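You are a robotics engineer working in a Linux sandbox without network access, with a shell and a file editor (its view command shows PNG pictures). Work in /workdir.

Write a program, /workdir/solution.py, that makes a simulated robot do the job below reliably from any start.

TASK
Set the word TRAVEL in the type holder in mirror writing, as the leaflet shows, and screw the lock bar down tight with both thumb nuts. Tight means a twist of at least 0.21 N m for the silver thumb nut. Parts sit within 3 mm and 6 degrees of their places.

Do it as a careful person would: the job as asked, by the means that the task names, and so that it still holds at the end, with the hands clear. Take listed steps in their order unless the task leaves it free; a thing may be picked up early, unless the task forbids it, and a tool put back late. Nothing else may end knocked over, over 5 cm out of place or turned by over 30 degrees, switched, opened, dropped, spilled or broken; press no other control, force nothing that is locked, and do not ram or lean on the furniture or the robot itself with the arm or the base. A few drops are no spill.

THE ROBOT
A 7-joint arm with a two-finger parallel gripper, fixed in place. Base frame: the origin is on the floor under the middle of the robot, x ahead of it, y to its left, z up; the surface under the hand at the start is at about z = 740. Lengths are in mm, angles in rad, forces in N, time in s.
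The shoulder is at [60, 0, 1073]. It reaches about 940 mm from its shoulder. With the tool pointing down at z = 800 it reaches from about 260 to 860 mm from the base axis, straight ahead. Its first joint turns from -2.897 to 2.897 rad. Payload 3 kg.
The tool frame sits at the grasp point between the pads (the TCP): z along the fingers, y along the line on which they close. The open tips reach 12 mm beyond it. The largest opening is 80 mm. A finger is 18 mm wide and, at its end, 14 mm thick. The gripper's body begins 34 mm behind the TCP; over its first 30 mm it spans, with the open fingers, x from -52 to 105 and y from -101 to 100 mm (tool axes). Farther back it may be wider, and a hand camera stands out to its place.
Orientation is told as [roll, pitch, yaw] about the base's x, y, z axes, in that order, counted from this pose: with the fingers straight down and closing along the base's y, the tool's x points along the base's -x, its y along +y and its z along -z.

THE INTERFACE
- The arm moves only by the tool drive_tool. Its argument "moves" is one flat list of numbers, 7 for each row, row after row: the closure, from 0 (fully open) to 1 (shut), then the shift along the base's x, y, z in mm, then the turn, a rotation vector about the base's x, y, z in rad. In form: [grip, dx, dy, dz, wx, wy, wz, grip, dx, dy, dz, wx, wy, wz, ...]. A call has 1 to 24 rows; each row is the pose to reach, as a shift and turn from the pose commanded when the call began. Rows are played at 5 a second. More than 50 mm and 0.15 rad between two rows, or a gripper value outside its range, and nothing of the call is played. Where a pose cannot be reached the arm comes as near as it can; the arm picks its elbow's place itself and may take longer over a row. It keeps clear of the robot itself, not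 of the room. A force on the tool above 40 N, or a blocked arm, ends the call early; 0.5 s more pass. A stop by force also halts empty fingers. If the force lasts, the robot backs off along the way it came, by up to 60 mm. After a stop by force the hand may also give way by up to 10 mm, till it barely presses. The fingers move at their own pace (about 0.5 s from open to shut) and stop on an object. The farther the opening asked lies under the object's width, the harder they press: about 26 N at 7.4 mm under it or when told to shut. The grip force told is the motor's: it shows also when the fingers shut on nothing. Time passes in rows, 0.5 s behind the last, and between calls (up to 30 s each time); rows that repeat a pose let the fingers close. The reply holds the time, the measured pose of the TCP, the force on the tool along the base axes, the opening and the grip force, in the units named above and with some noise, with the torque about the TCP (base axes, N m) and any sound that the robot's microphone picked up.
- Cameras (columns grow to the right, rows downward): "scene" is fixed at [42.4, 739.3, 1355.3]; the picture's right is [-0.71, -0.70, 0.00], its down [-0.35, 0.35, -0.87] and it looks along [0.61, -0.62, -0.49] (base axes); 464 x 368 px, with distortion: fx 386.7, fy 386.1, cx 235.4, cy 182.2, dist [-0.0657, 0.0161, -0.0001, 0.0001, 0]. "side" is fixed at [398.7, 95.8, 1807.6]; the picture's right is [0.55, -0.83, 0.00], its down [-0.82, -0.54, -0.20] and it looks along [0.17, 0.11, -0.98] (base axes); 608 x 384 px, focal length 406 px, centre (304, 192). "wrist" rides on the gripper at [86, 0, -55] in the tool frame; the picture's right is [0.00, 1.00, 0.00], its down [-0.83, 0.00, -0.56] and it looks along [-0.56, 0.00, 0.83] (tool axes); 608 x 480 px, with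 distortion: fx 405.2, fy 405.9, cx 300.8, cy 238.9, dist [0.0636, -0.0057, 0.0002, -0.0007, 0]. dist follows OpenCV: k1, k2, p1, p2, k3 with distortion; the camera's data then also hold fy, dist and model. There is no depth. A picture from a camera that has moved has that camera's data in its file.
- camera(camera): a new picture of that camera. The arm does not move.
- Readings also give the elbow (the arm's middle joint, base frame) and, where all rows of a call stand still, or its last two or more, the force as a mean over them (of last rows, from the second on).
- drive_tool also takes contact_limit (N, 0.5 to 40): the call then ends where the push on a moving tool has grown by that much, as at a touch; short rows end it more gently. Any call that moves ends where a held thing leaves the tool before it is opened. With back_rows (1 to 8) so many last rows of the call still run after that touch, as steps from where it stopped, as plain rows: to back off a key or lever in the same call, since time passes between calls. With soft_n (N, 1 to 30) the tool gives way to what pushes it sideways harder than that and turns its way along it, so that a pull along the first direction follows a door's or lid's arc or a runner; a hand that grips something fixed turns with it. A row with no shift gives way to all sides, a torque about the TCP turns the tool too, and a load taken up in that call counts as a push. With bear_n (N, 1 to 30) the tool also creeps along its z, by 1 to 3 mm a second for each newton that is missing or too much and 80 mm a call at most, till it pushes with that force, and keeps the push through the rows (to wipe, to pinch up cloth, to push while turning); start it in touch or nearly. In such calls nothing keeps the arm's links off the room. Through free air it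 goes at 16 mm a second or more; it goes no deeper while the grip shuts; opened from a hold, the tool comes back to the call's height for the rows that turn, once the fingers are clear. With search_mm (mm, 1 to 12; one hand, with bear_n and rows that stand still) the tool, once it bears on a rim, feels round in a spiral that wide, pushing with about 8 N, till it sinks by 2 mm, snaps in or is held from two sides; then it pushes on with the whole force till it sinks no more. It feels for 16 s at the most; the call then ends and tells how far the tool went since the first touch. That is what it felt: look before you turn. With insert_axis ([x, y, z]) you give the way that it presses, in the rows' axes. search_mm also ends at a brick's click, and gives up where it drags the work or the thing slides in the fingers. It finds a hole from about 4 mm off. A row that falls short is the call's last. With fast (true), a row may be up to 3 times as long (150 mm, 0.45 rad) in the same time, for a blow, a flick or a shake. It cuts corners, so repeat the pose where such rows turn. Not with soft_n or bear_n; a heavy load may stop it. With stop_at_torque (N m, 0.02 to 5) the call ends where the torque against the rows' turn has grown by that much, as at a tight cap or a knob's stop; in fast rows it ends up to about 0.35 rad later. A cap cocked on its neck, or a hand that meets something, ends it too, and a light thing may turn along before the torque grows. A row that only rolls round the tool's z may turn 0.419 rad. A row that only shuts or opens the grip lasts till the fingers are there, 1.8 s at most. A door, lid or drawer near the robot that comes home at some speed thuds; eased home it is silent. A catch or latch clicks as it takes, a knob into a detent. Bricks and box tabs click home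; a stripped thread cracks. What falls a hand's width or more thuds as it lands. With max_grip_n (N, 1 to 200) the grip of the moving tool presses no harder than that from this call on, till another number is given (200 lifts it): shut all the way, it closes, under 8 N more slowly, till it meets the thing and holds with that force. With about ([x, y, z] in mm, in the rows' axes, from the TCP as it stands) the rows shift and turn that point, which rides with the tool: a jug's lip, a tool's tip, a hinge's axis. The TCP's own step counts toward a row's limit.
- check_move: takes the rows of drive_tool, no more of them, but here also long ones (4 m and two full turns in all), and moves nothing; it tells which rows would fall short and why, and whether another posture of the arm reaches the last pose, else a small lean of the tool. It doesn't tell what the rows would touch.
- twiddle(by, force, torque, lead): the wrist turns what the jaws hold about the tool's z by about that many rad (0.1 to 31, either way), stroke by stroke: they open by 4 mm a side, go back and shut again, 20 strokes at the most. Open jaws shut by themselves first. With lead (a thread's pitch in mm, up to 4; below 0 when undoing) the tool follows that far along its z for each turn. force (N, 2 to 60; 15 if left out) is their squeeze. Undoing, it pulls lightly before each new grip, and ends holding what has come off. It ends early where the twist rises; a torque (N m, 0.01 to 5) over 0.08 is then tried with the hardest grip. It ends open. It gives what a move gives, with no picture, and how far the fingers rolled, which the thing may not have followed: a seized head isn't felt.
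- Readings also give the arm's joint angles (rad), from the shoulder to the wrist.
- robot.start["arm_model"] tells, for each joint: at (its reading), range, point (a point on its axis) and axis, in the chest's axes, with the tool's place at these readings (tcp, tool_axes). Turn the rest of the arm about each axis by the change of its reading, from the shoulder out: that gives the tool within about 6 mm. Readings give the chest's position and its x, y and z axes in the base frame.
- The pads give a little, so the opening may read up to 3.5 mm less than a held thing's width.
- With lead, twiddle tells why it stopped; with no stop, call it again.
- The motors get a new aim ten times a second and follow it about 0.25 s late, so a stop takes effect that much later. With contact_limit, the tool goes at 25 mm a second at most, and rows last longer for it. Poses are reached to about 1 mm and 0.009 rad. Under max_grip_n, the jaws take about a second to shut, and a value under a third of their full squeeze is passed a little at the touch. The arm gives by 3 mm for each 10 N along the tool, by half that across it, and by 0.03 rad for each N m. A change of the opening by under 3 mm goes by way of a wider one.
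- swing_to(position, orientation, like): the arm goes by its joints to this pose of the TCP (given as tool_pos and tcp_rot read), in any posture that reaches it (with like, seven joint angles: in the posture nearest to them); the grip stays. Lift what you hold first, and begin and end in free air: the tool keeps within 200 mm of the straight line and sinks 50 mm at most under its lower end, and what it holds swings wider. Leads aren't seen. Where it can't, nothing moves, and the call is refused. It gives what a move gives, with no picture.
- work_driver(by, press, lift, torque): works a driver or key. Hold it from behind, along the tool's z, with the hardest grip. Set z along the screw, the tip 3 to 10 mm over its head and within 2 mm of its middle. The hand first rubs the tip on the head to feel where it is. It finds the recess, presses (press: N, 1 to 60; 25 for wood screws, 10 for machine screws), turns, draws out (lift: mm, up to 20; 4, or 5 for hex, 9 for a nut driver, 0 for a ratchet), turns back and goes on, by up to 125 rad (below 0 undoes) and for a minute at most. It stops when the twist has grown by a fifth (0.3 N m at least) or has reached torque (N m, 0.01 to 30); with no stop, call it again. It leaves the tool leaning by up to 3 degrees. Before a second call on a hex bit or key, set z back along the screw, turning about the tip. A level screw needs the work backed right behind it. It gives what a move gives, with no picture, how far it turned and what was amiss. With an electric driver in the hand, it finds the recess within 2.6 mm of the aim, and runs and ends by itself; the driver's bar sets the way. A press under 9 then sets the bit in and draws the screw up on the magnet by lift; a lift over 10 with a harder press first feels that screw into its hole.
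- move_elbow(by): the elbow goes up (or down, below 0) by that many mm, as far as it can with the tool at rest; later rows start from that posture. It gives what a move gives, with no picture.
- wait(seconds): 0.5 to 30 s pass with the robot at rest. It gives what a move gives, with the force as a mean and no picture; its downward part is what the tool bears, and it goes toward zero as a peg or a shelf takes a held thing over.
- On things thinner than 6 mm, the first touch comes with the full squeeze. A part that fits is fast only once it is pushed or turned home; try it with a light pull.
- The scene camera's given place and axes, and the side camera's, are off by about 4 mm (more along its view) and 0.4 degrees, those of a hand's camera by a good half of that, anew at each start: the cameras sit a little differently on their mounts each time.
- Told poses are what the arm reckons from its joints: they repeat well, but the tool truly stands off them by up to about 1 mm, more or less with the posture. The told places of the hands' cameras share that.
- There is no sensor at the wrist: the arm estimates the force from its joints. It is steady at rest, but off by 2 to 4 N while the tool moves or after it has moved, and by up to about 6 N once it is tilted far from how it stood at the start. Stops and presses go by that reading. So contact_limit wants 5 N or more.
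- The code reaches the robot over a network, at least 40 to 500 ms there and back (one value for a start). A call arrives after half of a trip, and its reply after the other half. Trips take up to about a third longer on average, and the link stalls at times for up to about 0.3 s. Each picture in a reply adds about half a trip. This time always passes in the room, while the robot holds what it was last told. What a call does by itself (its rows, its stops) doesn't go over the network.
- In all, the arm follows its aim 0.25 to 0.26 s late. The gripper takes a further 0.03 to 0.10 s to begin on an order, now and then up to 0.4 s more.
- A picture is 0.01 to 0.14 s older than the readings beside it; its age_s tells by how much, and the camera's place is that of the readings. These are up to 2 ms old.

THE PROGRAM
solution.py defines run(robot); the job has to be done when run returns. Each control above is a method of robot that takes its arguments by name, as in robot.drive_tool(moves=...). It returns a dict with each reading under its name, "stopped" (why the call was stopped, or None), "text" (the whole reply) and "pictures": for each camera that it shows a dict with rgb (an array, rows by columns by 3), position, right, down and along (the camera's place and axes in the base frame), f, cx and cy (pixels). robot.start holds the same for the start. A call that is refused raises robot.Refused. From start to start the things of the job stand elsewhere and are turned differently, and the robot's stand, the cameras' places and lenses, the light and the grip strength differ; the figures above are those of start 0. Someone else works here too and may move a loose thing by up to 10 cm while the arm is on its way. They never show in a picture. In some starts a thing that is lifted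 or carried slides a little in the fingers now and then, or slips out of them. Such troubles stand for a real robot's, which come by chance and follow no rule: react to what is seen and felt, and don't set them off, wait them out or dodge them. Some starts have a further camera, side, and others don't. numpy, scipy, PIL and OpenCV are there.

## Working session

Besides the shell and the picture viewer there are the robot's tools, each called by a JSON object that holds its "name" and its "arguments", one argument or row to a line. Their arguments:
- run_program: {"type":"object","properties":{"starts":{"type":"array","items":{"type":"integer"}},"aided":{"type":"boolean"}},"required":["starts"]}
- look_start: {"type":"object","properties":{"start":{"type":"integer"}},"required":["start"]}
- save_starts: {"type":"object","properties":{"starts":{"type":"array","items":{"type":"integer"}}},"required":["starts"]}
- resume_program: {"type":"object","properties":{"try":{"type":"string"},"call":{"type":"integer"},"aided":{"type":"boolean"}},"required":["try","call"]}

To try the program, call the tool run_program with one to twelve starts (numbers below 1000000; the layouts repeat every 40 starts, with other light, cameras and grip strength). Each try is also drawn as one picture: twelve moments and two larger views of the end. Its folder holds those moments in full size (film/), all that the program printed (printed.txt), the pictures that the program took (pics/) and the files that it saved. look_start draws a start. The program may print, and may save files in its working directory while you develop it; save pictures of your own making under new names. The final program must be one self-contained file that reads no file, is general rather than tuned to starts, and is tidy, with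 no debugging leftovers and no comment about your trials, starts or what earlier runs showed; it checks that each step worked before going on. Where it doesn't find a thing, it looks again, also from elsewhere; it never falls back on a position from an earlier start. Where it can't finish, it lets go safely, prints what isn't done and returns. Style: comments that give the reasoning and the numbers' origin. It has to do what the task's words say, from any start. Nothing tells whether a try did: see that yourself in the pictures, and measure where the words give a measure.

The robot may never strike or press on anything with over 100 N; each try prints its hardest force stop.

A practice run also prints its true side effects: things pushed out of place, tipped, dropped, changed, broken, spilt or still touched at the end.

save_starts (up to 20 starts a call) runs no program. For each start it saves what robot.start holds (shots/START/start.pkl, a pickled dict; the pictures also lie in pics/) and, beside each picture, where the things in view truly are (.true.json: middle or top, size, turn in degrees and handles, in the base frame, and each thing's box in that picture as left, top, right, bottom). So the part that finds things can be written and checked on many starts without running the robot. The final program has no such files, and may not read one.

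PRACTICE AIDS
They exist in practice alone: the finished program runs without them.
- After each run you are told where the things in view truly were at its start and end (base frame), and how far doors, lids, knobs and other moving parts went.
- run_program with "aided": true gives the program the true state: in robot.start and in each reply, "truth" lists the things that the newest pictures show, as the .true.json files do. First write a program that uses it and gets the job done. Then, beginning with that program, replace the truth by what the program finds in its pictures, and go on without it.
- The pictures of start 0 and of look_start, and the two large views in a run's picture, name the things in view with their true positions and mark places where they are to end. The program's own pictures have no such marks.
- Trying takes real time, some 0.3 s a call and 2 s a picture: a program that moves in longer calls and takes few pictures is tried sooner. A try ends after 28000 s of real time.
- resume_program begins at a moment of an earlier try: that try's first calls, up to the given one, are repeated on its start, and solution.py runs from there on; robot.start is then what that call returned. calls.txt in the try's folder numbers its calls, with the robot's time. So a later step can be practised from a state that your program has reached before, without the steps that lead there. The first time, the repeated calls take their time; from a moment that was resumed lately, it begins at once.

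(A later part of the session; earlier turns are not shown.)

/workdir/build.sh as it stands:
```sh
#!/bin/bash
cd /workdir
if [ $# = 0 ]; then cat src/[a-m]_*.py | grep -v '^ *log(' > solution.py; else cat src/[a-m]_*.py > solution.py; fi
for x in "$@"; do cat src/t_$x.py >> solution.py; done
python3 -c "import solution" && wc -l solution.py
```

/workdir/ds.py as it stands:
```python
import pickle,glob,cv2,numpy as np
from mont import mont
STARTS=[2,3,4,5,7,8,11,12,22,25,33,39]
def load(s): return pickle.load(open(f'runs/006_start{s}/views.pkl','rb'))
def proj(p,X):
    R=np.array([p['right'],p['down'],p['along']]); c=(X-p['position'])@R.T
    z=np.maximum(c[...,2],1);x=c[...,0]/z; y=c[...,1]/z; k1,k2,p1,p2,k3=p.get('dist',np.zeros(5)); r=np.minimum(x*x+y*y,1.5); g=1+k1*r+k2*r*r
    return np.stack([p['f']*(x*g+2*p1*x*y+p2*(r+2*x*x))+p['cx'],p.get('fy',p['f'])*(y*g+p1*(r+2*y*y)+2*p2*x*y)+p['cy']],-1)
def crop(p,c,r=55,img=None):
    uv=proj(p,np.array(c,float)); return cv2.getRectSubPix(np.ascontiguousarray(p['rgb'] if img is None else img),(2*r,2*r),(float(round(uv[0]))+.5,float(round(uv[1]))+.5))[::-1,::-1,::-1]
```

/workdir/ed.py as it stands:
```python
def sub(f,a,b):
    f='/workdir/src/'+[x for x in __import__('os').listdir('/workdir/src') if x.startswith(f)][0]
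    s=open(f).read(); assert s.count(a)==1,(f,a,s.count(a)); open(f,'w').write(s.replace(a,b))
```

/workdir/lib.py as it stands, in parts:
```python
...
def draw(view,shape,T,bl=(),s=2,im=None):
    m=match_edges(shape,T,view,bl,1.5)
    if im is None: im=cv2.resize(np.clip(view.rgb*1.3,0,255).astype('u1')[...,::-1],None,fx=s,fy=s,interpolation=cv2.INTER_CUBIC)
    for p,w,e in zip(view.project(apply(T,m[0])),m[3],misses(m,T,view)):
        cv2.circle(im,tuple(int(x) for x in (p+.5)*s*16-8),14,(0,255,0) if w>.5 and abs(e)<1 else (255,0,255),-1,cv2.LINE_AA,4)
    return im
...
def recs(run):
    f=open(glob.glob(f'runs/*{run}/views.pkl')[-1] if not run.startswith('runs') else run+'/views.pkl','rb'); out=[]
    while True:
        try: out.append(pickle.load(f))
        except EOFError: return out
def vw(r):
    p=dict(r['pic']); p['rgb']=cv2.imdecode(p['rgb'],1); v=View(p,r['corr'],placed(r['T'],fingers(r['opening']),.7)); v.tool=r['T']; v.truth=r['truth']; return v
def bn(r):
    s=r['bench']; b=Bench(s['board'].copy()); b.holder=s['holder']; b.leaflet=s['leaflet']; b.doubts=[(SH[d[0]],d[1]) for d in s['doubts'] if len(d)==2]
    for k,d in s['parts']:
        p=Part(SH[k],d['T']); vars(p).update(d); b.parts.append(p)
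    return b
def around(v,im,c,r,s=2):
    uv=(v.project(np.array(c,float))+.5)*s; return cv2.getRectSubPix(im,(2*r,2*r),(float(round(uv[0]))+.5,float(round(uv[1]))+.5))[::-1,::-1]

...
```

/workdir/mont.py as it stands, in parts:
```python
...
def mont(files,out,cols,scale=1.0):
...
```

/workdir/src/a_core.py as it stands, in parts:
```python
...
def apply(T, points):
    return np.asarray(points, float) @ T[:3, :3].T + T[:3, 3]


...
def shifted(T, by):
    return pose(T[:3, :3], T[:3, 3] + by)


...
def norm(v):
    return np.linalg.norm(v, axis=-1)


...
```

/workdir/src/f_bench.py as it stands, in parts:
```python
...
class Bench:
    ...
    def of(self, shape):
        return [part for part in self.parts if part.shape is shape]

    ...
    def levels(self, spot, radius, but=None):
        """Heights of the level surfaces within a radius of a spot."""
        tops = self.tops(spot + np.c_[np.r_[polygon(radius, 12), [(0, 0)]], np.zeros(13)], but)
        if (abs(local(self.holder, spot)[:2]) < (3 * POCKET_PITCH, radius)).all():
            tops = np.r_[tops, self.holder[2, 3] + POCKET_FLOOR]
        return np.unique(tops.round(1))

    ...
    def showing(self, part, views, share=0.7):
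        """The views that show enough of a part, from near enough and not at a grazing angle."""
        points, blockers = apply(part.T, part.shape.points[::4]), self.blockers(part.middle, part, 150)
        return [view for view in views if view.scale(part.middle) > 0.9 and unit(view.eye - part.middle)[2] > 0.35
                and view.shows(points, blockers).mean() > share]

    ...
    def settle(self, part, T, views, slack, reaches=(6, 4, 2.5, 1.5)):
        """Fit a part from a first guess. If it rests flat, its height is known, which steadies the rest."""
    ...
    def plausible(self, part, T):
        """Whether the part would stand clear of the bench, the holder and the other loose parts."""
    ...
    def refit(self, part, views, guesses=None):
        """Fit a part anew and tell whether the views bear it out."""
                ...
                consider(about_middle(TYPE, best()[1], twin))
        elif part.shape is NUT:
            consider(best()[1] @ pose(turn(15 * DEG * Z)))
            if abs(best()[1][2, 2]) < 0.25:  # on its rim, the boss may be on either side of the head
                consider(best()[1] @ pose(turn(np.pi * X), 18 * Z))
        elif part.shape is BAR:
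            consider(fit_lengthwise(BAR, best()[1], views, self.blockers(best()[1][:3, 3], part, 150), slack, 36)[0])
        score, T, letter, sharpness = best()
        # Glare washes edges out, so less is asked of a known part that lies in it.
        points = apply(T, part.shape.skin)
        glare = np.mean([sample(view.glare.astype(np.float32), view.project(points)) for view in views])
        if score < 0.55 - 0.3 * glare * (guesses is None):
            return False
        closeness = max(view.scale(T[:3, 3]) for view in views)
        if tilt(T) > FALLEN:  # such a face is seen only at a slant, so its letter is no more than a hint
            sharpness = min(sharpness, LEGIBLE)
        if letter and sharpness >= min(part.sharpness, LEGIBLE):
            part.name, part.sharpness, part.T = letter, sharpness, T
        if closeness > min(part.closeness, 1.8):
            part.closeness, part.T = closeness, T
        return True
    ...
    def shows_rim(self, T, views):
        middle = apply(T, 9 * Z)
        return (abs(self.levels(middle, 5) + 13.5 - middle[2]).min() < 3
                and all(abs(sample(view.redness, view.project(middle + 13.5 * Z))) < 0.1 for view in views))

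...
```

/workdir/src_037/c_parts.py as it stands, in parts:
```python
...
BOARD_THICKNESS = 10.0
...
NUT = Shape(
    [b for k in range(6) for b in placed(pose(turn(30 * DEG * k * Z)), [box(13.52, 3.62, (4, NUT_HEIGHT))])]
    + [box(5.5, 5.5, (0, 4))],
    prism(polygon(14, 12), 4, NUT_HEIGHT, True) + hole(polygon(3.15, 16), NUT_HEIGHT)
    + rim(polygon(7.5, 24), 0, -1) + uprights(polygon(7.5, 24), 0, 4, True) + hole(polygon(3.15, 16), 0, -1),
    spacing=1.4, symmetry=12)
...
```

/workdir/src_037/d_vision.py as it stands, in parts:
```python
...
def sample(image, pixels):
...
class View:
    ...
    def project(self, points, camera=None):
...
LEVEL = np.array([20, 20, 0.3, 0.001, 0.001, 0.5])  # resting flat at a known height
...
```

View /workdir/v/a.png

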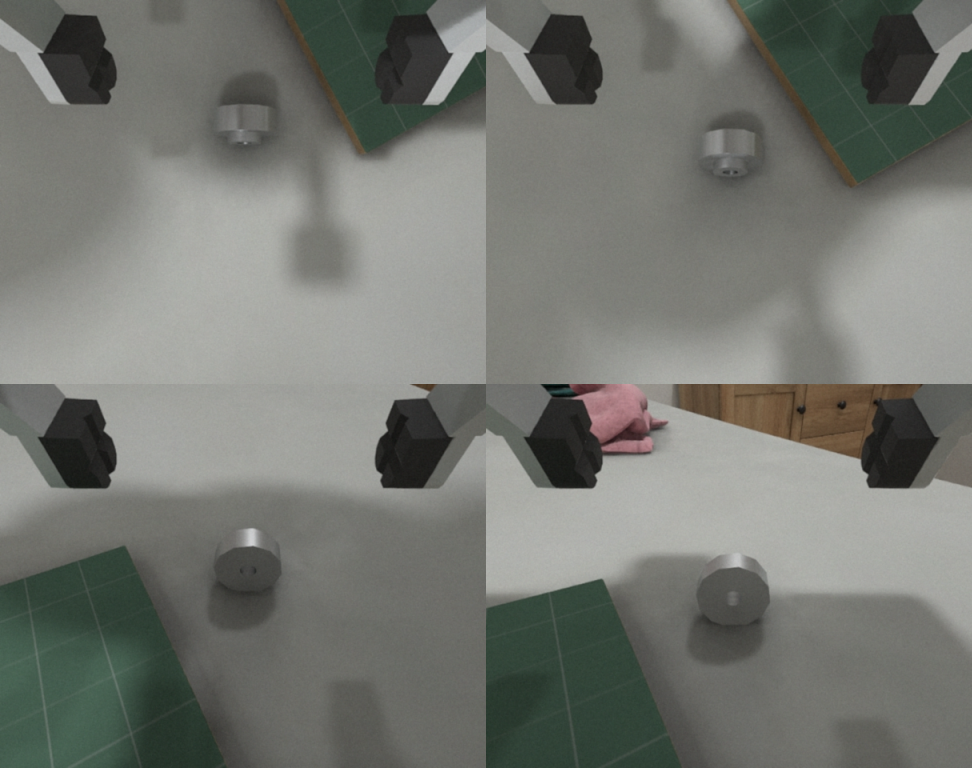

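```bash
cd /workdir && cat lib.py; cat t6.py; sed -n 1,200p src/d_vision.py
```

```text
import glob
for f in sorted(glob.glob('src/[a-m]_*.py')): exec(compile(open(f).read(),f,'exec'))
from ds import *
import time,json,sys
np.set_printoptions(precision=2,suppress=True,linewidth=170)
def truepose(t): return pose(turn(Z*t['yaw']*DEG),[*t['centre'][:2],t['foot_top_z'][0]])
def mk(v,corr=np.eye(4)):
    d=v[2]; T=pose(Rotation.from_euler('xyz',d['tcp_rot']).as_matrix()@DOWN,d['tool_pos'])
    w=View(v[1],corr,fingers=placed(T,fingers(d['gripper_width']),1.5)); w.tool=T; w.truth=v[3]; w.tag=v[0]; return w
def draw(view,shape,T,bl=(),s=2,im=None):
    m=match_edges(shape,T,view,bl,1.5)
    if im is None: im=cv2.resize(np.clip(view.rgb*1.3,0,255).astype('u1')[...,::-1],None,fx=s,fy=s,interpolation=cv2.INTER_CUBIC)
    for p,w,e in zip(view.project(apply(T,m[0])),m[3],misses(m,T,view)):
        cv2.circle(im,tuple(int(x) for x in (p+.5)*s*16-8),14,(0,255,0) if w>.5 and abs(e)<1 else (255,0,255),-1,cv2.LINE_AA,4)
    return im
def compare(bench,truth):
    out=[];used=set()
    for t in truth:
        sh=TYPE if 'letter' in t['name'] else NUT if 'nut' in t['name'] else BAR if 'lock bar' in t['name'] else None
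        if sh is None: continue
        nm=t['name'][13].upper() if sh is TYPE else t['name'][-3:]
        c=[p for p in bench.of(sh) if norm(p.middle-t['centre'])<15]
        if not c: out.append(f'MISSING {nm}({t["tilt"]})'); continue
        p=min(c,key=lambda p:norm(p.middle-t['centre'])); used.add(p); e=norm(p.middle-t['centre']); dt=tilt(p.T)/DEG-t['tilt']
        per={TYPE:360,NUT:30,BAR:180}[sh]; dy=(heading(p.T)/DEG-t['yaw']+per/2)%per-per/2 if t['tilt']<3 and p.name else 0
        if e>2.2 or abs(dt)>4 or abs(dy)>4 or p.name!=nm: out.append(f'{nm}({t["tilt"]})->{p.name} e{e:.1f} t{dt:.0f} y{dy:.0f}')
    out+=[f'EXTRA {p.name} {p.middle.round()}' for p in bench.parts if p not in used]
    return out+[f'doubt{SH.index(s)} {d.round()}' for s,d in bench.doubts]
def log(*a): print(*a)
SH=[TYPE,NUT,BAR]
def recs(run):
    f=open(glob.glob(f'runs/*{run}/views.pkl')[-1] if not run.startswith('runs') else run+'/views.pkl','rb'); out=[]
    while True:
        try: out.append(pickle.load(f))
        except EOFError: return out
def vw(r):
    p=dict(r['pic']); p['rgb']=cv2.imdecode(p['rgb'],1); v=View(p,r['corr'],placed(r['T'],fingers(r['opening']),.7)); v.tool=r['T']; v.truth=r['truth']; return v
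def bn(r):
    s=r['bench']; b=Bench(s['board'].copy()); b.holder=s['holder']; b.leaflet=s['leaflet']; b.doubts=[(SH[d[0]],d[1]) for d in s['doubts'] if len(d)==2]
    for k,d in s['parts']:
        p=Part(SH[k],d['T']); vars(p).update(d); b.parts.append(p)
    return b
def around(v,im,c,r,s=2):
    uv=(v.project(np.array(c,float))+.5)*s; return cv2.getRectSubPix(im,(2*r,2*r),(float(round(uv[0]))+.5,float(round(uv[1]))+.5))[::-1,::-1]

class FakeRobot:
    def __init__(s,n=1): s.start=pickle.load(open(f'shots/{n}/start.pkl','rb'))
def pl(r,n=1):
    a=Arm(FakeRobot(n)); a.T=r['T']; a.opening=r['opening']; b=bn(r); return a,b,Planner(a,b)
# replay every update; report each type that only the edge merit finds, with its error against the truth
from lib import *
import re
_by=by_edges; flag=[0]
def by_edges(*a): flag[0]=1; return _by(*a)
_bb=by_brass
def by_brass(*a): flag[0]=0; return _bb(*a)
import lib; lib.by_edges=by_edges; lib.by_brass=by_brass
_rf=Bench.refit; out=[]
def refit(self,part,views,guesses=None):
    r=_rf(self,part,views,guesses)
    if part.shape is TYPE and guesses is not None and flag[0]: out.append((r,part))
    return r
Bench.refit=refit
for d in sorted(glob.glob('runs/'+sys.argv[1]+'*')):
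    R=recs(d); n=0
    for l in open(d+'/log.txt'):
        m=re.match(r' update (\[[^\]]*\])',l)
        if not m or "('T'" not in l: continue
        ks=eval(m.group(1)); b=bn(R[ks[-1]]); views=[vw(R[k]) for k in ks]
        if b.leaflet is None: s=R[min(ks[-1]+1,len(R)-1)]['bench']; b.leaflet=s['leaflet']; b.board=s['board']
        if R[ks[-1]]['held']: continue
        out.clear(); b.update(views); n+=len(out)
        tr=[t for v in views for t in v.truth if 'letter' in t['name']]
        for r,p in out:
            if r:
                t=min(tr,key=lambda t:norm(p.middle-t['centre'])) if tr else None
                print(d,ks[0],p.name,p.middle.round(),round(tilt(p.T)/DEG),'|',t and (t['name'][13],round(norm(p.middle-t['centre']),1),t['tilt']))
    print(d,'fallbacks',n,flush=True)


# ---------------------------------------------------------------- pictures

def sample(image, pixels):
    flat = np.ascontiguousarray(pixels, np.float32).reshape(-1, 2)
    count = len(flat)
    # OpenCV takes at most 32767 rows or columns, so the points are laid out in rows of 1024.
    rows = np.pad(flat, ((0, 1024 - count % 1024), (0, 0))).reshape(-1, 1024, 2)
    values = cv2.remap(image, rows, None, cv2.INTER_LINEAR, borderMode=cv2.BORDER_REPLICATE)
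    return values.reshape((-1,) + image.shape[2:])[:count].reshape(pixels.shape[:-1] + image.shape[2:])


def ramp(value, low, high):
    return np.clip((value - low) / (high - low), 0, 1)


def told_pose(picture):
    axes = np.array([picture["right"], picture["down"], picture["along"]]).T
    return pose(Rotation.from_matrix(axes).as_matrix(), picture["position"])


class View:
    """A picture with its camera, its colour maps and the fingers that stand in it."""

    def __init__(self, picture, correction=np.eye(4), fingers=()):
        self.told = told_pose(picture)
        self.camera = self.told @ correction
        self.fingers = list(fingers)
        self.focal = np.array([picture["f"], picture.get("fy", picture["f"])])
        self.centre = np.array([picture["cx"], picture["cy"]])
        self.lens = np.array(picture.get("dist", np.zeros(5)), float)
        self.rgb = cv2.GaussianBlur(np.asarray(picture["rgb"], np.float32), (0, 0), 0.7)
        self.size = np.array(self.rgb.shape[1::-1])
        self.grey = self.rgb.mean(2)
        # Log ratios of the channels hardly change in the hand's shadow. Board and bench are
        # equally yellow and fill most of a picture, so the median gives the colour cast.
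        r, g, b = np.moveaxis(np.log(self.rgb + 4), 2, 0)
        cast = np.clip(np.median((r + g) / 2 - b), -0.25, 0.3)
        # Grey things and the board, which is 0.26 less red, give two peaks; the grey one is set to zero.
        greys, some = np.arange(-0.18, 0.14, 0.005), (r - g)[::6, ::6].reshape(-1, 1)
        votes = ramp(-abs(abs(some - greys + 0.13) - 0.13), -0.05, 0).sum(0)
        self.redness = (r - g - greys[votes.argmax()]).astype(np.float32)
        # Brass reads 1.0 to 1.6 on this scale, wood and the types' faces up to 0.5.
        self.brass = ramp(np.minimum(r, g) - b - cast, 0.45, 0.75).astype(np.float32)
        self.glare = self.rgb[..., :2].min(2) > 240

    @property
    def eye(self):
        return self.camera[:3, 3]

    def project(self, points, camera=None):
        seen = local(self.camera if camera is None else camera, points)
        x, y = np.moveaxis(seen[..., :2] / np.maximum(seen[..., 2:], 1), -1, 0)
        k1, k2, p1, p2, k3 = self.lens
        r2 = np.minimum(x * x + y * y, 1.5)  # the lens model folds back far outside the picture
        bend = 1 + r2 * (k1 + r2 * (k2 + r2 * k3))
        bent = np.stack([x * bend + 2 * p1 * x * y + p2 * (r2 + 2 * x * x),
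                         y * bend + 2 * p2 * x * y + p1 * (r2 + 2 * y * y)], -1)
        return np.where(seen[..., 2:] > 1, bent * self.focal + self.centre, -1e3).clip(-1e4, 1e4)

    def rays(self, pixels):
        flat = (np.reshape(pixels, (-1, 1, 2)) - self.centre) / self.focal
        straight = cv2.undistortPoints(flat, np.eye(3), self.lens)[:, 0]
        return unit(np.c_[straight, np.ones(len(straight))]) @ self.camera[:3, :3].T

    def on_level(self, pixels, z):
        rays = self.rays(pixels)
        return self.eye + rays * ((z - self.eye[2]) / np.minimum(rays[:, 2:], -1e-3))

    def scale(self, point):
        """Pixels per mm at a point."""
        return self.focal[0] / max(local(self.camera, point)[2], 1)

    def shows(self, points, blockers=(), margin=4):
        pixels = self.project(points)
        inside = ((pixels > margin) & (pixels < self.size - 1 - margin)).all(-1)
        return inside & ~hidden(self.fingers + list(blockers), points, self.eye)


def match_edges(shape, T, view, blockers, reach):
    """Pair a shape's visible edge points with the nearest strong colour step across them.

    Gives the points, the pixels found, the edges' normals in the picture and weights from 0 to 1.
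    """
    eye = local(T, view.eye)
    sight = unit(eye - shape.points)
    first, second = (sight * shape.first).sum(1) > 0.03, (sight * shape.second).sum(1) > 0.03
    keep = np.where(shape.rounded, first ^ second, first | second)
    keep &= ~hidden(placed(np.eye(4), shape.opaque, -0.05), shape.points, eye)
    keep &= view.shows(apply(T, shape.points), blockers)
    # A rounded-off edge shows where the line of sight grazes it or, between two seen faces, at its middle.
    corner, graze = shape.first + shape.second, unit(np.cross(shape.tangents, sight))
    out = np.where((first & second)[:, None], unit(corner), graze * np.sign((graze * corner).sum(1, keepdims=True)))
    points = (shape.points + shape.fillet * (out - corner))[keep]
    pixels = view.project(apply(T, points))
    along = unit(view.project(apply(T, points + 0.5 * shape.tangents[keep])) - pixels)
    normals = along[:, ::-1] * (1, -1)

    steps = np.arange(-reach - 1, reach + 1.1, 0.5)
    line = pixels[:, None] + steps[:, None] * normals[:, None]
    colours = sum(sample(view.rgb, line + k * along[:, None]) for k in (-1.5, 0, 1.5)) / 3
    slope = colours[:, 2:] - colours[:, :-2]
    # A change of hue counts threefold: shadows and the board's grid only change the brightness.
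    strength = norm(3 * slope - 2 * slope.mean(2, keepdims=True))
    left, middle, right = strength[:, :-2], strength[:, 1:-1], strength[:, 2:]
    peak = (middle >= left) & (middle > right)
    where = steps[2:-2] + peak * 0.25 * (right - left) / np.maximum(2 * middle - left - right, 1e-6)
    contrast = middle / (colours[:, 2:-2].mean(2) + 40)
    merit = peak * np.sqrt(np.minimum(contrast, 0.4)) * np.exp(-(where / reach) ** 2)
    best = np.arange(len(points)), merit.argmax(1)
    weights = peak[best] * ramp(contrast[best], 0.03, 0.12)
    return points, pixels + where[best][:, None] * normals, normals, weights


def misses(match, T, view, camera=None):
    points, found, normals, _ = match
    return ((view.project(apply(T, points), camera) - found) * normals).sum(1)


def robust_step(errors, weights, priors, count, spread):
    """Gauss-Newton on pixel errors, with Cauchy weights against wrong pairs."""
    step = np.zeros(count)
    for _ in range(2):
        both = np.r_[errors(step), priors(step)]
        slopes = np.array([np.r_[errors(step + d), priors(step + d)] - both
                           for d in 1e-4 * np.eye(count)]).T / 1e-4
        trust = np.ones(len(both))
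        trust[:len(weights)] = weights / (1 + (both[:len(weights)] / spread) ** 2)
        step -= np.linalg.solve(slopes.T * trust @ slopes, slopes.T * trust @ both)
    return step


def drift(shape, A, B, axes=np.eye(3)):
    """How a shape's middle shifts and how it turns from pose A to pose B, in the given axes."""
    shift = apply(B, shape.middle) - apply(A, shape.middle)
    return np.r_[shift @ axes, turn_vector(B[:3, :3] @ A[:3, :3].T) @ axes]


FREE = np.array([20, 20, 20, 0.5, 0.5, 0.5])
LEVEL = np.array([20, 20, 0.3, 0.001, 0.001, 0.5])  # resting flat at a known height


def fit(shape, T, views, blockers=(), slack=FREE, prior=None, axes=np.eye(3), reaches=(6, 4, 2.5, 1.5)):
    """Pull a pose onto the edges in the views. Gives it with the share of edges that agree.

    slack tells how far the pose may shift along and turn about the axes, away from the prior.
    """
    prior = T if prior is None else prior

    def strayed(step):
        return drift(shape, prior, nudged(T, step), axes) / slack

    for reach in reaches:
        pairs = [(match_edges(shape, T, view, blockers, reach), view) for view in views]
        weights = np.concatenate([match[3] for match, _ in pairs])
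        if len(weights) < 12:
            return T, 0.0

        def errors(step):
            moved = nudged(T, step)
            return np.concatenate([misses(match, moved, view) for match, view in pairs])

        T = nudged(T, robust_step(errors, weights, strayed, 6, reach / 3))
    play = shape.play * max(view.scale(apply(T, shape.middle)) for view in views)
    return T, float(np.mean(weights * ramp(play - abs(errors(np.zeros(6))), -1.6, -0.4)))
```

```bash
cd /workdir && cat > t7.py <<'E'
from lib import *
R=recs('041_start1008')
ims=[]
for k in (6,30,43,54):
    b=bn(R[k]); v=vw(R[k])
    p=min([p for p in b.of(NUT) if p.place is None],key=lambda p:norm(p.middle-(523,-282,752)))
    T,s=b.settle(p,p.T,[v],LEVEL)
    m=apply(T,9*Z)
    print(k,p.middle,apply(T,NUT.middle),round(s,2),b.shows_rim(T,[v]),b.levels(m,5)+13.5-m[2],sample(v.redness,v.project(m+13.5*Z)),b.plausible(p,T),[ (t['centre'],t['tilt']) for t in v.truth if 'nut' in t['name']])
    ims.append(around(v,draw(v,NUT,T,s=3),p.middle,200,3))
mont(ims,'v/a.png',2,1)
E
python t7.py; cat src/j_job.py
```

```text
6 [ 523.21 -282.3   752.27] [ 522.95 -282.78  752.94] 0.41 True [-0.04] 0.021564107 True [([665.0, -80.0, 793.0], 0), ([523.0, -282.0, 753.0], 90)]
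30 [ 522.99 -282.23  752.21] [ 522.85 -282.53  752.96] 0.44 True [-0.06] 0.011860195 True [([665.0, -80.0, 793.0], 0), ([523.0, -282.0, 753.0], 90)]
43 [ 523.07 -282.38  752.5 ] [ 523.36 -282.11  752.8 ] 0.55 True [0.1] -0.003409046 True [([665.0, -80.0, 793.0], 0), ([523.0, -282.0, 753.0], 90)]
54 [ 522.98 -282.75  752.17] [ 523.63 -282.44  752.78] 0.64 True [0.12] 0.0009055353 True [([665.0, -80.0, 793.0], 0), ([523.0, -282.0, 753.0], 90)]


# ---------------------------------------------------------------- handling

# The height in the holder at which each part's underside meets its guides.
ENTRY = {TYPE: HOLDER_TOP, BAR: STUD_TOP, NUT: STUD_TOP}
# A part that stops this far over its place has caught. Heights are known to about 3 mm,
# and the middle of a bar that hangs on one stud stands 11 mm high.
CAUGHT = {TYPE: 4, BAR: 7, NUT: 4}
# How far two measurements of a part's turn may differ; a nut's flats hardly show.
TURN_DOUBT = {TYPE: 6 * DEG, BAR: 6 * DEG, NUT: 17 * DEG}
EMPTY = 2.0  # an opening under which nothing is held: the bar's thickness less the pads' give
FINGER_ROOM = 60.0  # parts whose middles are farther apart leave room for a finger, however they lie

# The pads ride over a nut's corners at a twist of 15 mm times the grip force: 7.2 mm from the
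# width of a flat, the rest from friction. So the grip works as a slipping clutch, which gives
# 0.3 N m at 20 N. The cap keeps it to twice the 0.21 N m asked, which spares thread and holder.
NUT_GRIP = 31
PROOF_TWISTS = (0.28, 0.25, 0.25, 0.22, 0.22, 0.22)  # what the nut must then bear; the lower ones are for a weak grip


class Handler(Scout):
    """Grips, carries, inserts and screws."""

    def pick(self, part, k):
        """Grip a part and lift it. Gives False if a last look shows that the plan no longer fits."""
        arm, bench, grasps = self.arm, self.bench, GRASPS[part.shape]
        planned, name, width = part.T, part.name, grasps.widths[k]
        bench.update([self.view_from(shifted(planned @ grasps.poses[k], 50 * Z))])
        part.T = part.twin_nearest(planned)
        distance, angle = apart(planned, part.T)
        misread = part.name != name and not part.fallen
        if (part not in bench.parts or misread or distance > 5 or angle > TURN_DOUBT[part.shape]
                or not np.isfinite(self.planner.grasp_costs(part, part.T)[k])):
            self.planner.failures.append(planned @ grasps.poses[k])
            return False

        target = part.T @ grasps.poses[k]
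        arm.open_to(self.planner.opening(target, width))
        arm.move(shifted(target, 30 * Z), 10, contact_limit=10)
        stopped = arm.ease(shifted(target, 10 * Z), contact_limit=7) or arm.ease(target, 3, contact_limit=7)
        if not stopped:
            arm.open_to(0)
        if stopped or not 0.6 * width < arm.opening < width + 3:
            self.planner.failures.append(target)
            raise Trouble(f"the grip on {part} failed")
        bench.parts.remove(part)
        self.held, self.hold = part, inverse(arm.T) @ part.T
        if arm.move(shifted(arm.T, 25 * Z), 8):
            raise Trouble(f"{part} was not lifted")
        return True

    def make_room(self, part):
        """Free a part that cannot be gripped: set a neighbour aside, or else slide one of them into the open."""
        near = [other for other in self.bench.parts
                if other is not part and other.wanted and norm(other.middle - part.middle) < FINGER_ROOM]
        for other in near:
            move = self.planner.next_move(other, [])
            if move is not None:
                k, rest, _ = move
                return self.set_down(rest) if self.pick(other, k) else None
        for other in [part] + near:
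            ends = self.planner.next_push(other)
            if ends is not None:
                return self.push(other, *ends)
        self.bench.forget(part)  # it may have been misjudged
        raise Trouble(f"there is no way to grip {part}")

    def push(self, part, start, end):
        """Slide a part with the shut fingers."""
        arm = self.arm
        log("push", start[:3, 3], end[:3, 3])
        self.planner.failures.append(start)
        self.travel(shifted(start, 50 * Z))
        arm.open_to(1)
        if not (arm.move(shifted(start, 15 * Z), 10, contact_limit=7) or arm.ease(start, 3, contact_limit=7)):
            arm.move(end, 5, contact_limit=9)
        part.T = shifted(part.T, (arm.T - start)[:3, 3] * (1, 1, 0))
        self.bench.forget(part)
        arm.move(shifted(arm.T, 3 * unit((start - end)[:3, 3])))
        arm.move(shifted(arm.T, 50 * Z), 10)

    def check_grip(self):
        if self.arm.opening < EMPTY:
            raise Trouble(f"{self.held} slipped out of the fingers")

    def check_hold(self):
        """Measure how the part sits in the fingers. Gives the view, and whether the part was made out."""
        arm, part = self.arm, self.held
        view = self.picture()
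        self.check_grip()
        blockers = self.bench.blockers(arm.T[:3, 3])
        T, agreement = find_held(part.shape, arm.T @ self.hold, view, arm.T, arm.opening, blockers)
        log("hold", drift(part.shape, arm.T @ self.hold, T, arm.T[:3, :3]), round(agreement, 2), "opening", arm.opening)
        made_out = agreement > 0.4
        if made_out:
            self.hold = inverse(arm.T) @ T
        view.fingers = placed(arm.T, fingers(arm.opening), 2.0) + placed(arm.T, self.load(), 1.2 if made_out else 15.0)
        return view, made_out

    def release(self):
        arm, part = self.arm, self.held
        part.T = arm.T @ self.hold
        self.bench.parts.append(part)
        arm.open_to(min(arm.opening + 9, self.planner.opening(arm.T, arm.opening + 1.5)))
        self.held = None
        arm.move(shifted(arm.T, 50 * Z), 10)

    def set_down(self, rest):
        """Put the held part on a free spot; another is chosen if something has come to stand there."""
        arm, part = self.arm, self.held
        for _ in range(3):
            self.travel(shifted(rest @ inverse(self.hold), 45 * Z))
            self.bench.update([self.check_hold()[0]])
            free = room(shifted(rest, 5 * Z), part.shape.boxes, self.bench.things()) > 3
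            if free and self.planner.can_put(self.hold, rest):
                break
            rest = self.planner.rest_for(part, self.hold)
        else:
            raise Trouble(f"there is no spot to set {part} down")
        target = rest @ inverse(self.hold)
        if not arm.move(shifted(target, 5 * Z), 10, contact_limit=8):
            arm.ease(shifted(target, -0.5 * Z), 1, contact_limit=5)
        self.release()
        part.T, part.closeness = rest, 0.0

    def insert(self, place):
        """Lower the held part to a place in the holder's frame, feeling for the way in where it catches."""
        arm, bench, part = self.arm, self.bench, self.held
        entry, clear = ENTRY[part.shape] - place[2, 3], STUD_TOP + 10 - place[2, 3]

        def at(height):
            return bench.holder @ shifted(place, height * Z) @ inverse(self.hold)

        def height():
            return arm.T[2, 3] - at(0)[2, 3]

        for search in (3, 3, 4, 5):
            self.travel(at(clear))
            view, made_out = self.check_hold()
            if not made_out or not self.planner.can_put(self.hold, bench.holder @ place):
                raise Trouble(f"{part} sits badly in the fingers")
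            if not bench.follow_holder(view):
                self.measure_holder()
                continue
            arm.move(at(clear - 4), 10)
            arm.ease(at(entry + 5), contact_limit=6)
            arm.ease(at(entry + 2), 2, contact_limit=6)
            log(" off", offset(at(entry + 2), arm.T))
            self.check_grip()
            arm.ease(at(-1), 1.2, contact_limit=5)
            self.check_grip()
            log(" down", offset(at(0), arm.T))
            if height() > CAUGHT[part.shape]:
                arm.drive([arm.T] * 5, bear_n=8, search_mm=search, insert_axis=[0, 0, -1])
                log(" search", offset(at(0), arm.T))
                if 2 < height() < entry - 2:
                    arm.move(shifted(arm.T, -height() * Z), 1.2, contact_limit=6)
                    log(" on", offset(at(0), arm.T))
            # A type or nut that has entered its guides drops home by itself.
            if height() < (CAUGHT[BAR] if part.shape is BAR else entry - 5):
                return self.release()
            arm.move(shifted(arm.T, (clear - height()) * Z), 5)
        raise Trouble(f"{part} does not go in")

    def stroke(self):
        """Turn the nut between the fingers by two flats and let go. Tells whether the pads slipped over it."""
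        arm = self.arm
        arm.open_to(0, max_grip_n=NUT_GRIP)
        begun, widths = arm.T, [arm.opening]
        if not 22 < arm.opening < 30:
            raise Trouble("the nut is not between the fingers")
        for _ in range(3):
            arm.drive([pose(turn(-10 * k * DEG * Z) @ arm.T[:3, :3], arm.T[:3, 3] - 0.08 * k * Z) for k in (1, 2)])
            widths.append(arm.opening)
        log("  stroke", widths, arm.grip, arm.T[:3, 3])
        arm.open_to(34, max_grip_n=200)
        # A nut that rolls off the pads' edge shoves hand and holder apart.
        if min(widths) < 24.5 or apart(begun, arm.T)[0] > 3:
            raise Trouble("the nut slid sideways between the fingers")
        # While the nut follows, the opening stays the same or settles; only a passing corner widens it.
        return (widths - np.minimum.accumulate(widths)).max() > 0.35

    def screw(self, nut):
        """Run a nut down its stud till the pads slip over it. Gives the twist that it is then felt to bear."""
        arm = self.arm
        # The end type stands 30 mm from the stud and taller than the nut, so the fingers stay within
        # 30 degrees of crosswise. With their tips 3.5 mm over the bar, the pads span the nut's whole travel.
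        stud = self.bench.holder @ pose(None, nut.place[:3, 3] * X)
        strokes = [np.array([stud @ from_above(yaw + end, 0, 0, NUT_SEAT + 15.5) for end in (30, -30)])
                   for yaw in (0, 180)]
        start = min(strokes, key=lambda ends: arm.strain(ends).sum() + apart(arm.T, ends[0])[1] / 10)[0]
        self.travel(shifted(start, 30 * Z))
        arm.open_to(35)
        if arm.ease(start, 3, contact_limit=7):
            raise Trouble("the fingers do not pass the nut")
        # The nut needs six or seven turns. Slipping tightens it a little more the second and third time.
        slips = 0
        for _ in range(60):
            slips = slips + 1 if self.stroke() else max(slips - 1, 0)
            arm.ease(start)
            if slips == 3:
                break
        else:
            raise Trouble("the nut turns on and on")
        for k, twist in enumerate(PROOF_TWISTS, 1):
            stopped = arm.note(self.robot.twiddle(by=60 * DEG, force=60, torque=twist))["stopped"]
            arm.open_to(36)
            if "torque asked" in (stopped or ""):
                arm.move(shifted(arm.T, 50 * Z), 10)
                return twist
            # How much the pads carry depends on where they meet the flats, so each try starts elsewhere.
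            arm.ease(start @ pose(turn(11 * k % 30 * DEG * Z)))
        raise Trouble("the fingers slip before the nut is tight")

    def get_clear(self):
        """Get the hand empty and off the bench. Gives the spot that it was over."""
        arm = self.arm
        arm.rest()
        if self.held and arm.opening < EMPTY:
            self.held = None
        if not self.held and arm.grip > 3:
            arm.open_to(arm.opening + 6, max_grip_n=200)
        below = np.r_[arm.T[:2, 3], self.bench.board[2, 3]]
        arm.move(shifted(arm.T, max(0.0, below[2] + 100 - arm.T[2, 3]) * Z), 10)
        if self.held:
            self.set_down(self.planner.rest_for(self.held, self.hold))
        return below
```

View /workdir/v/a.png

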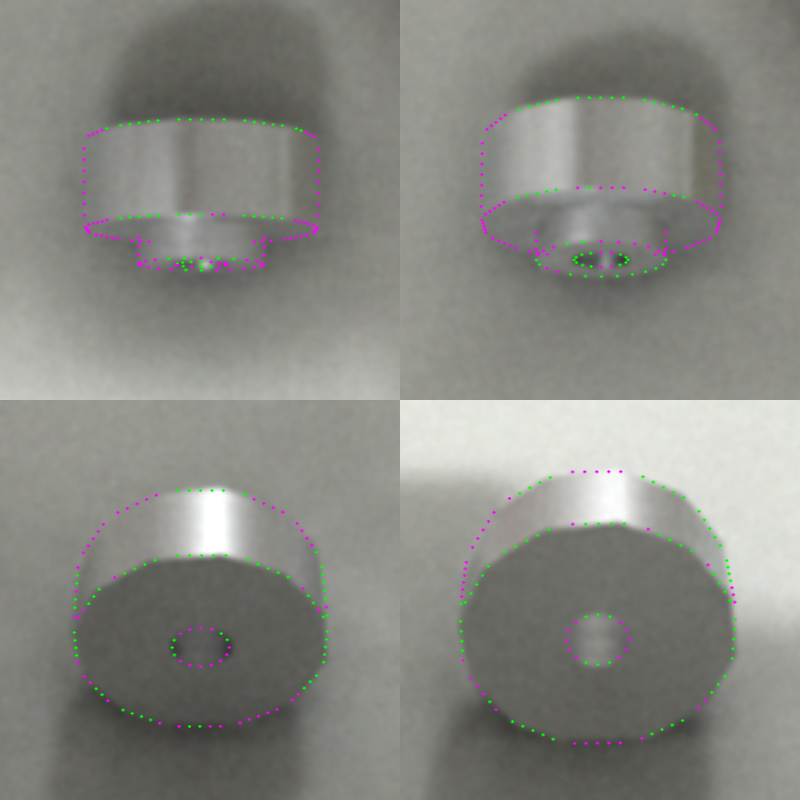

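```bash
cd /workdir && python - <<'E'
from ed import sub
sub('f_','''        # Glare washes edges out, so less is asked of a known part that lies in it.
        points = apply(T, part.shape.skin)
        glare = np.mean([sample(view.glare.astype(np.float32), view.project(points)) for view in views])
        if score < 0.55 - 0.3 * glare * (guesses is None):
''','''        # Edges are faint in glare and where a grey nut lies on the grey bench, so there less is asked of a known part.
        points = apply(T, part.shape.skin)
        faint = np.mean([sample(view.glare.astype(np.float32), view.project(points)) for view in views])
        if part.shape is NUT and points[:, 2].min() < self.z + BOARD_THICKNESS / 2:
            faint = 0.8
        if score < 0.55 - 0.3 * faint * (guesses is None):
''')
E
grep -n "BOARD_THICKNESS =" src/*.py
cat > t8.py <<'E'
from lib import *
R=recs('041_start1008')
rng=np.random.default_rng(0)
for k in (6,30,43,54):
    b=bn(R[k]); v=vw(R[k])
    p=min([p for p in b.of(NUT) if p.place is None],key=lambda p:norm(p.middle-(523,-282,752)))
    T0=p.T.copy()
    print(k,b.refit(p,[v]),end=' ghosts: ')
    n=0
    for i in range(30):
        a=rng.uniform(0,6.28); r=rng.uniform(12,60)
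        p.T=shifted(T0,np.array([r*np.cos(a),r*np.sin(a),0]))
        if b.showing(p,[v],.85) and b.refit(p,[v]): n+=1; print(p.middle,end='')
    print(n)
E
python t8.py; cat src/k_job.py src/i_scout.py
```

```text
src/c_parts.py:7:BOARD_THICKNESS = 10.0
6 True ghosts: 0
30 True ghosts: 0
43 True ghosts: 0
54 True ghosts: 0


# ---------------------------------------------------------------- the job

class Job(Handler):
    def __init__(self, robot):
        super().__init__(robot)
        self.tight = []  # the nuts that have been tightened

    def advance(self, name, place):
        """Take a part one step nearer to its place. Gives the part once it is seen to be there."""
        bench = self.bench
        part = self.locate(name)
        if not part.read or part.closeness < 2 and (tilt(part.T) > 3 * DEG or not part.closeness):
            self.inspect(part.middle, part)
            if part not in bench.parts or not (part.name == name or part.fallen):
                return None
        home = bench.holder @ place
        part.T = part.twin_nearest(home)
        distance, angle = apart(home, part.T)
        if distance > 2 or angle > TURN_DOUBT[part.shape]:
            move = self.planner.next_move(part, [] if part.fallen else [home])
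            if move is None:
                return self.make_room(part)
            k, goal, final = move
            if not self.pick(part, k):
                return None
            if not final:
                return self.set_down(goal)
            self.insert(inverse(bench.holder) @ goal)
        bench.put(part, place)
        if not self.confirm([part]):
            raise Trouble(f"{part} does not sit in its place")
        return part

    def persist(self, step, tries):
        """Repeat a step till it gives something. After a mishap, get clear and look at the spot first."""
        mishap = None
        for _ in range(tries):
            try:
                if mishap:
                    spot = self.get_clear()
                    self.bench.update([self.look(spot, 240, sight(self.bearing(spot) + side * DEG))
                                       for side in (-40, 20)])
                    mishap = None
                result = step()
                if result:
                    return result
            except Missing:
                raise
            except (Trouble, self.robot.Refused) as trouble:
                log("mishap:", trouble)
                print(f"Looking again, since {trouble}.")
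                mishap = trouble
        raise Trouble(mishap or "the part was never where it had been seen")

    def bring(self, name, place):
        """Get a part to its place. Each time that it falls over, that takes four or five more steps."""
        return self.persist(lambda: self.advance(name, place), 40)

    def fasten(self, x):
        """Put a nut on the stud at x, unless one is seen there, and screw it tight."""
        started = [nut for nut in self.bench.of(NUT) if nut.place is not None and nut.place[0, 3] == x]
        if started:
            self.measure_holder()
        nut = started[0] if started else self.bring("nut", pose(None, (x, 0, THREAD_START)))
        twist = self.screw(nut)
        self.bench.put(nut, pose(None, (x, 0, NUT_SEAT)))
        if self.unseen([nut]):
            raise Trouble("a nut turns no further, but is not down on the bar")
        print(f"A thumb nut is down on the bar and bears a twist of {twist:.2f} N m.")
        return nut

    def work(self):
        self.find_bench()
        self.survey()
        bench = self.bench
        # The whole word is read once more before the bar covers it.
        for _ in range(3):
            for letter, pocket in zip(WORD, POCKETS):
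                if letter not in [part.name for part in bench.assembled]:
                    self.bring(letter, pocket)
            if self.confirm(bench.assembled):
                break
        else:
            raise Trouble("the types do not stay in their pockets")
        self.bring("bar", pose(None, HOLDER_TOP * Z))
        for x in (STUD_X, -STUD_X):
            self.tight.append(self.persist(lambda: self.fasten(x), 5))
        if not self.confirm(bench.assembled):
            raise Trouble("the last look does not show every part in its place")

    def undone(self):
        names = [part.name for part in self.bench.assembled] if self.bench else []
        tight = sum(nut in self.bench.parts for nut in self.tight)
        return ([f"type {letter}" for letter in WORD if letter not in names]
                + ["the lock bar"] * ("bar" not in names) + [f"{2 - tight} of the thumb nuts"] * (tight < 2))


def run(robot):
    job = Job(robot)
    try:
        job.work()
        print(f"{WORD} is set, and both thumb nuts hold the lock bar down tight.")
    except (Trouble, robot.Refused) as trouble:
        print(f"Stopped, since {trouble}. Not done: {', '.join(job.undone())}.")
        if job.bench is not None:
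            try:
                job.get_clear()
            except (Trouble, robot.Refused):
                job.arm.put_down()


# ---------------------------------------------------------------- looking round

def sight(bearing, slant=34 * DEG):
    """A line of sight by its compass bearing and its slant from the vertical."""
    return turn(bearing * Z) @ (np.sin(slant), 0, -np.cos(slant))


class Scout:
    """Takes the hand camera about and keeps the model of the bench up to date."""

    def __init__(self, robot):
        self.robot, self.arm = robot, Arm(robot)
        self.mount = inverse(self.arm.T) @ told_pose(robot.start["pictures"]["wrist"])
        self.correction = np.eye(4)
        self.bench = self.planner = None
        self.held = self.hold = None  # the part in the fingers, and its pose in the tool's frame

    def picture(self):
        self.arm.rest()  # the arm creeps on a little after a move
        picture = self.robot.camera(camera="wrist")["pictures"]["wrist"]
        return View(picture, self.correction, placed(self.arm.T, fingers(self.arm.opening) + self.load(), 0.7))

    def load(self):
        return placed(self.hold, self.held.shape.boxes) if self.held else []

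    def travel(self, T):
        stopped = self.arm.drive(self.planner.route(T, hand(self.arm.opening) + self.load()))
        distance, angle = apart(self.arm.T, T)
        if stopped or distance > 5 or angle > 3 * DEG:
            raise Trouble(f"the hand did not get there ({stopped or 'out of reach'})")

    def bearing(self, spot):
        return np.arctan2(*(spot - self.arm.shoulder)[1::-1])

    def look(self, spot, distance, direction=None, part=None):
        direction = sight(self.bearing(spot)) if direction is None else direction
        return self.view_from(self.planner.viewpoint(self.mount, spot, distance, direction, part))

    def view_from(self, T):
        self.travel(T)
        if self.arm.closure > 0 and not self.held:
            self.arm.open_to(WIDE_OPEN)
        return self.picture()

    def find_bench(self):
        """Find the board from afar, then the holder, and calibrate the hand camera on the holder."""
        level = BENCH_Z + BOARD_THICKNESS
        views = [View(picture) for picture in self.robot.start["pictures"].values()]
        board, start = find_board(views, level), self.arm.T
        for bearing in (0, -35, 35, 70, -70):
            if board is None:
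                # The hand stays at its starting height, well above anything on the bench.
                axes = turn(bearing * DEG * Z)
                self.arm.move(pose(axes @ DOWN, np.r_[(self.arm.shoulder + 400 * axes[:, 0])[:2], start[2, 3]]))
                views += [self.picture(), View(self.robot.camera(camera="scene")["pictures"]["scene"])]
                board = find_board(views, level)
        if board is None:
            raise Trouble("the green board was not found")
        self.bench = Bench(board)
        self.planner = Planner(self.arm, self.bench)

        for _ in range(3):
            view, seen = self.seek_holder(board @ pose(None, (0, -30, 0)))
            if seen is None:
                continue
            views, holders = [view], [seen]
            for bearing, slant in ((-80, 34), (0, 8), (0, 40), (90, 34), (45, 20), (-45, 20), (130, 34)):
                direction = sight(heading(holders[0]) + (90 + bearing) * DEG, slant * DEG)
                view = self.look(apply(holders[0], HOLDER_TOP * Z), 185, direction)
                seen = find_holder(view, holders[0], 20)
                if seen is not None:
                    views, holders = views + [view], holders + [seen]
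                if len(views) == 5:
                    self.correction, self.bench.holder = calibrate(views, holders)
                    board[2, 3] = self.bench.holder[2, 3]
                    return
        raise Missing("the type holder was not found")

    def seek_holder(self, near):
        """Look for the holder round a pose. Gives the last view, and its pose as seen in that or None."""
        for x in (0, -120, 120, -220, 220):
            guess = near @ pose(None, x * X)
            view = self.look(apply(guess, HOLDER_TOP * Z), 290)
            holder = find_holder(view, guess, 110, self.bench.assembly())
            if holder is not None:
                self.bench.move_holder(self.bench.on_board(holder))
                break
        return view, holder

    def measure_holder(self):
        """Measure the holder anew from near by; it is sought from farther off if it has been moved."""
        bench = self.bench
        for side in (0, -50, 50):
            direction = sight(heading(bench.holder) + (90 + side) * DEG)
            if bench.follow_holder(self.look(apply(bench.holder, HOLDER_TOP * Z), 190, direction)):
                return
            self.seek_holder(bench.holder)
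        raise Trouble("the type holder could not be measured")

    def survey(self, rows=(-135, 60), columns=(-285, -95, 95, 285), askew=0.0):
        """Go over the board and the bench round it; each picture covers about 350 by 280 mm."""
        bench = self.bench
        spots = [apply(bench.board, (x, y, 10)) for k, y in enumerate(rows) for x in columns[::(-1) ** k]]
        views = [self.look(spot, 265, sight(self.bearing(spot) + askew)) for spot in spots]
        if bench.leaflet is None:
            board = find_board(views, bench.board[2, 3])
            bench.board = bench.board if board is None else board
            bench.leaflet = find_leaflet(views, bench.board)
        bench.update(views)

    def inspect(self, spot, part=None, askew=0.0):
        """Two close looks from different sides, which also give the pose of a part that is not level."""
        bearing, slant = self.bearing(spot) + askew, 34 * DEG
        if part is not None and 65 * DEG < tilt(part.T) < 135 * DEG:
            bearing, slant = np.arctan2(-part.T[1, 2], -part.T[0, 2]), 55 * DEG
        self.bench.update([self.look(spot, 165, sight(bearing + side * DEG, lean), part)
                           for side, lean in ((-50, 34 * DEG), (20, slant))])

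    def locate(self, name):
        """The part of that name. Unread types and odd spots are looked at first, then the whole bench again."""
        bench, shape = self.bench, {"bar": BAR, "nut": NUT}.get(name, TYPE)
        sweeps = [{}, dict(rows=(-260, -90, 80), columns=(-420, -210, 0, 210, 420), askew=0.6), dict(askew=-0.9), None]
        for askew, sweep in zip((0, 0.7, -0.7, 1.5), sweeps):
            visited = []
            while True:
                named = [part for part in bench.parts if part.name == name and part.place is None]
                if named:
                    return max(named, key=lambda part: part.sharpness)
                unsure = sorted([part for part in bench.of(shape) if not part.read], key=lambda part: part.sharpness)
                leads = [(part.middle, part) for part in unsure if not part.name]
                leads += [(spot, None) for other, spot in bench.doubts if other is shape]
                leads += [(part.middle, part) for part in unsure]
                leads = [lead for lead in leads if all(norm(lead[0] - spot) > 15 for spot in visited)]
                if not leads or len(visited) > 15:
                    break
                visited.append(leads[0][0])
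                self.inspect(*leads[0], askew)
            # The spares stand upright, so a fallen type belongs to the word and may be stood up to be read.
            fallen = [part for part in bench.parts if part.fallen]
            if fallen:
                return min(fallen, key=lambda part: part.sharpness)
            if sweep is not None:
                self.survey(**sweep)
        raise Missing(f"{name} was not found")

    def unseen(self, parts):
        """Those of the parts that are not seen in their places, neither from here nor from elsewhere."""
        bench = self.bench
        for side in (None, 0, -50, 50):
            spot = np.mean([part.middle for part in parts], 0)
            if side is None:
                view = self.picture()
            else:
                view = self.look(spot, 190, sight(heading(bench.holder) + (90 + side) * DEG))
            if bench.follow_holder(view):
                parts = [part for part in parts if not bench.in_place(part, view)]
            elif side == 0:
                self.seek_holder(bench.holder)
            if not parts:
                break
        return parts

    def confirm(self, parts):
        """Whether all the parts are seen in their places. The others are forgotten, to be looked for anew."""
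        missed = self.unseen(parts)
        for part in missed:
            self.bench.forget(part)
        return not missed
```

```bash
cd /workdir && ./build.sh && python unused.py; awk 'length>120' solution.py; grep -n "log(" solution.py | head; cp solution.py keep_clean_042.py
```

```text
2110 solution.py
unused def run
undefined []
382:        r, g, b = np.moveaxis(np.log(self.rgb + 4), 2, 0)
549:    for image, z, pattern, window in ((-np.log(view.grey + 10), HOLDER_TOP, pockets, np.s_[21:, 40:-40]),
670:        slopes = [cv2.Sobel(np.log(view.rgb + 20), -1, dx, 1 - dx) for dx in (0, 1)]
774:    shade = np.log(view.grey + 10)
809:    odd = (abs(np.log((view.grey + 10) / (around + 10.0))) > 0.2) & (abs(view.redness) < 0.1) & ~known
```

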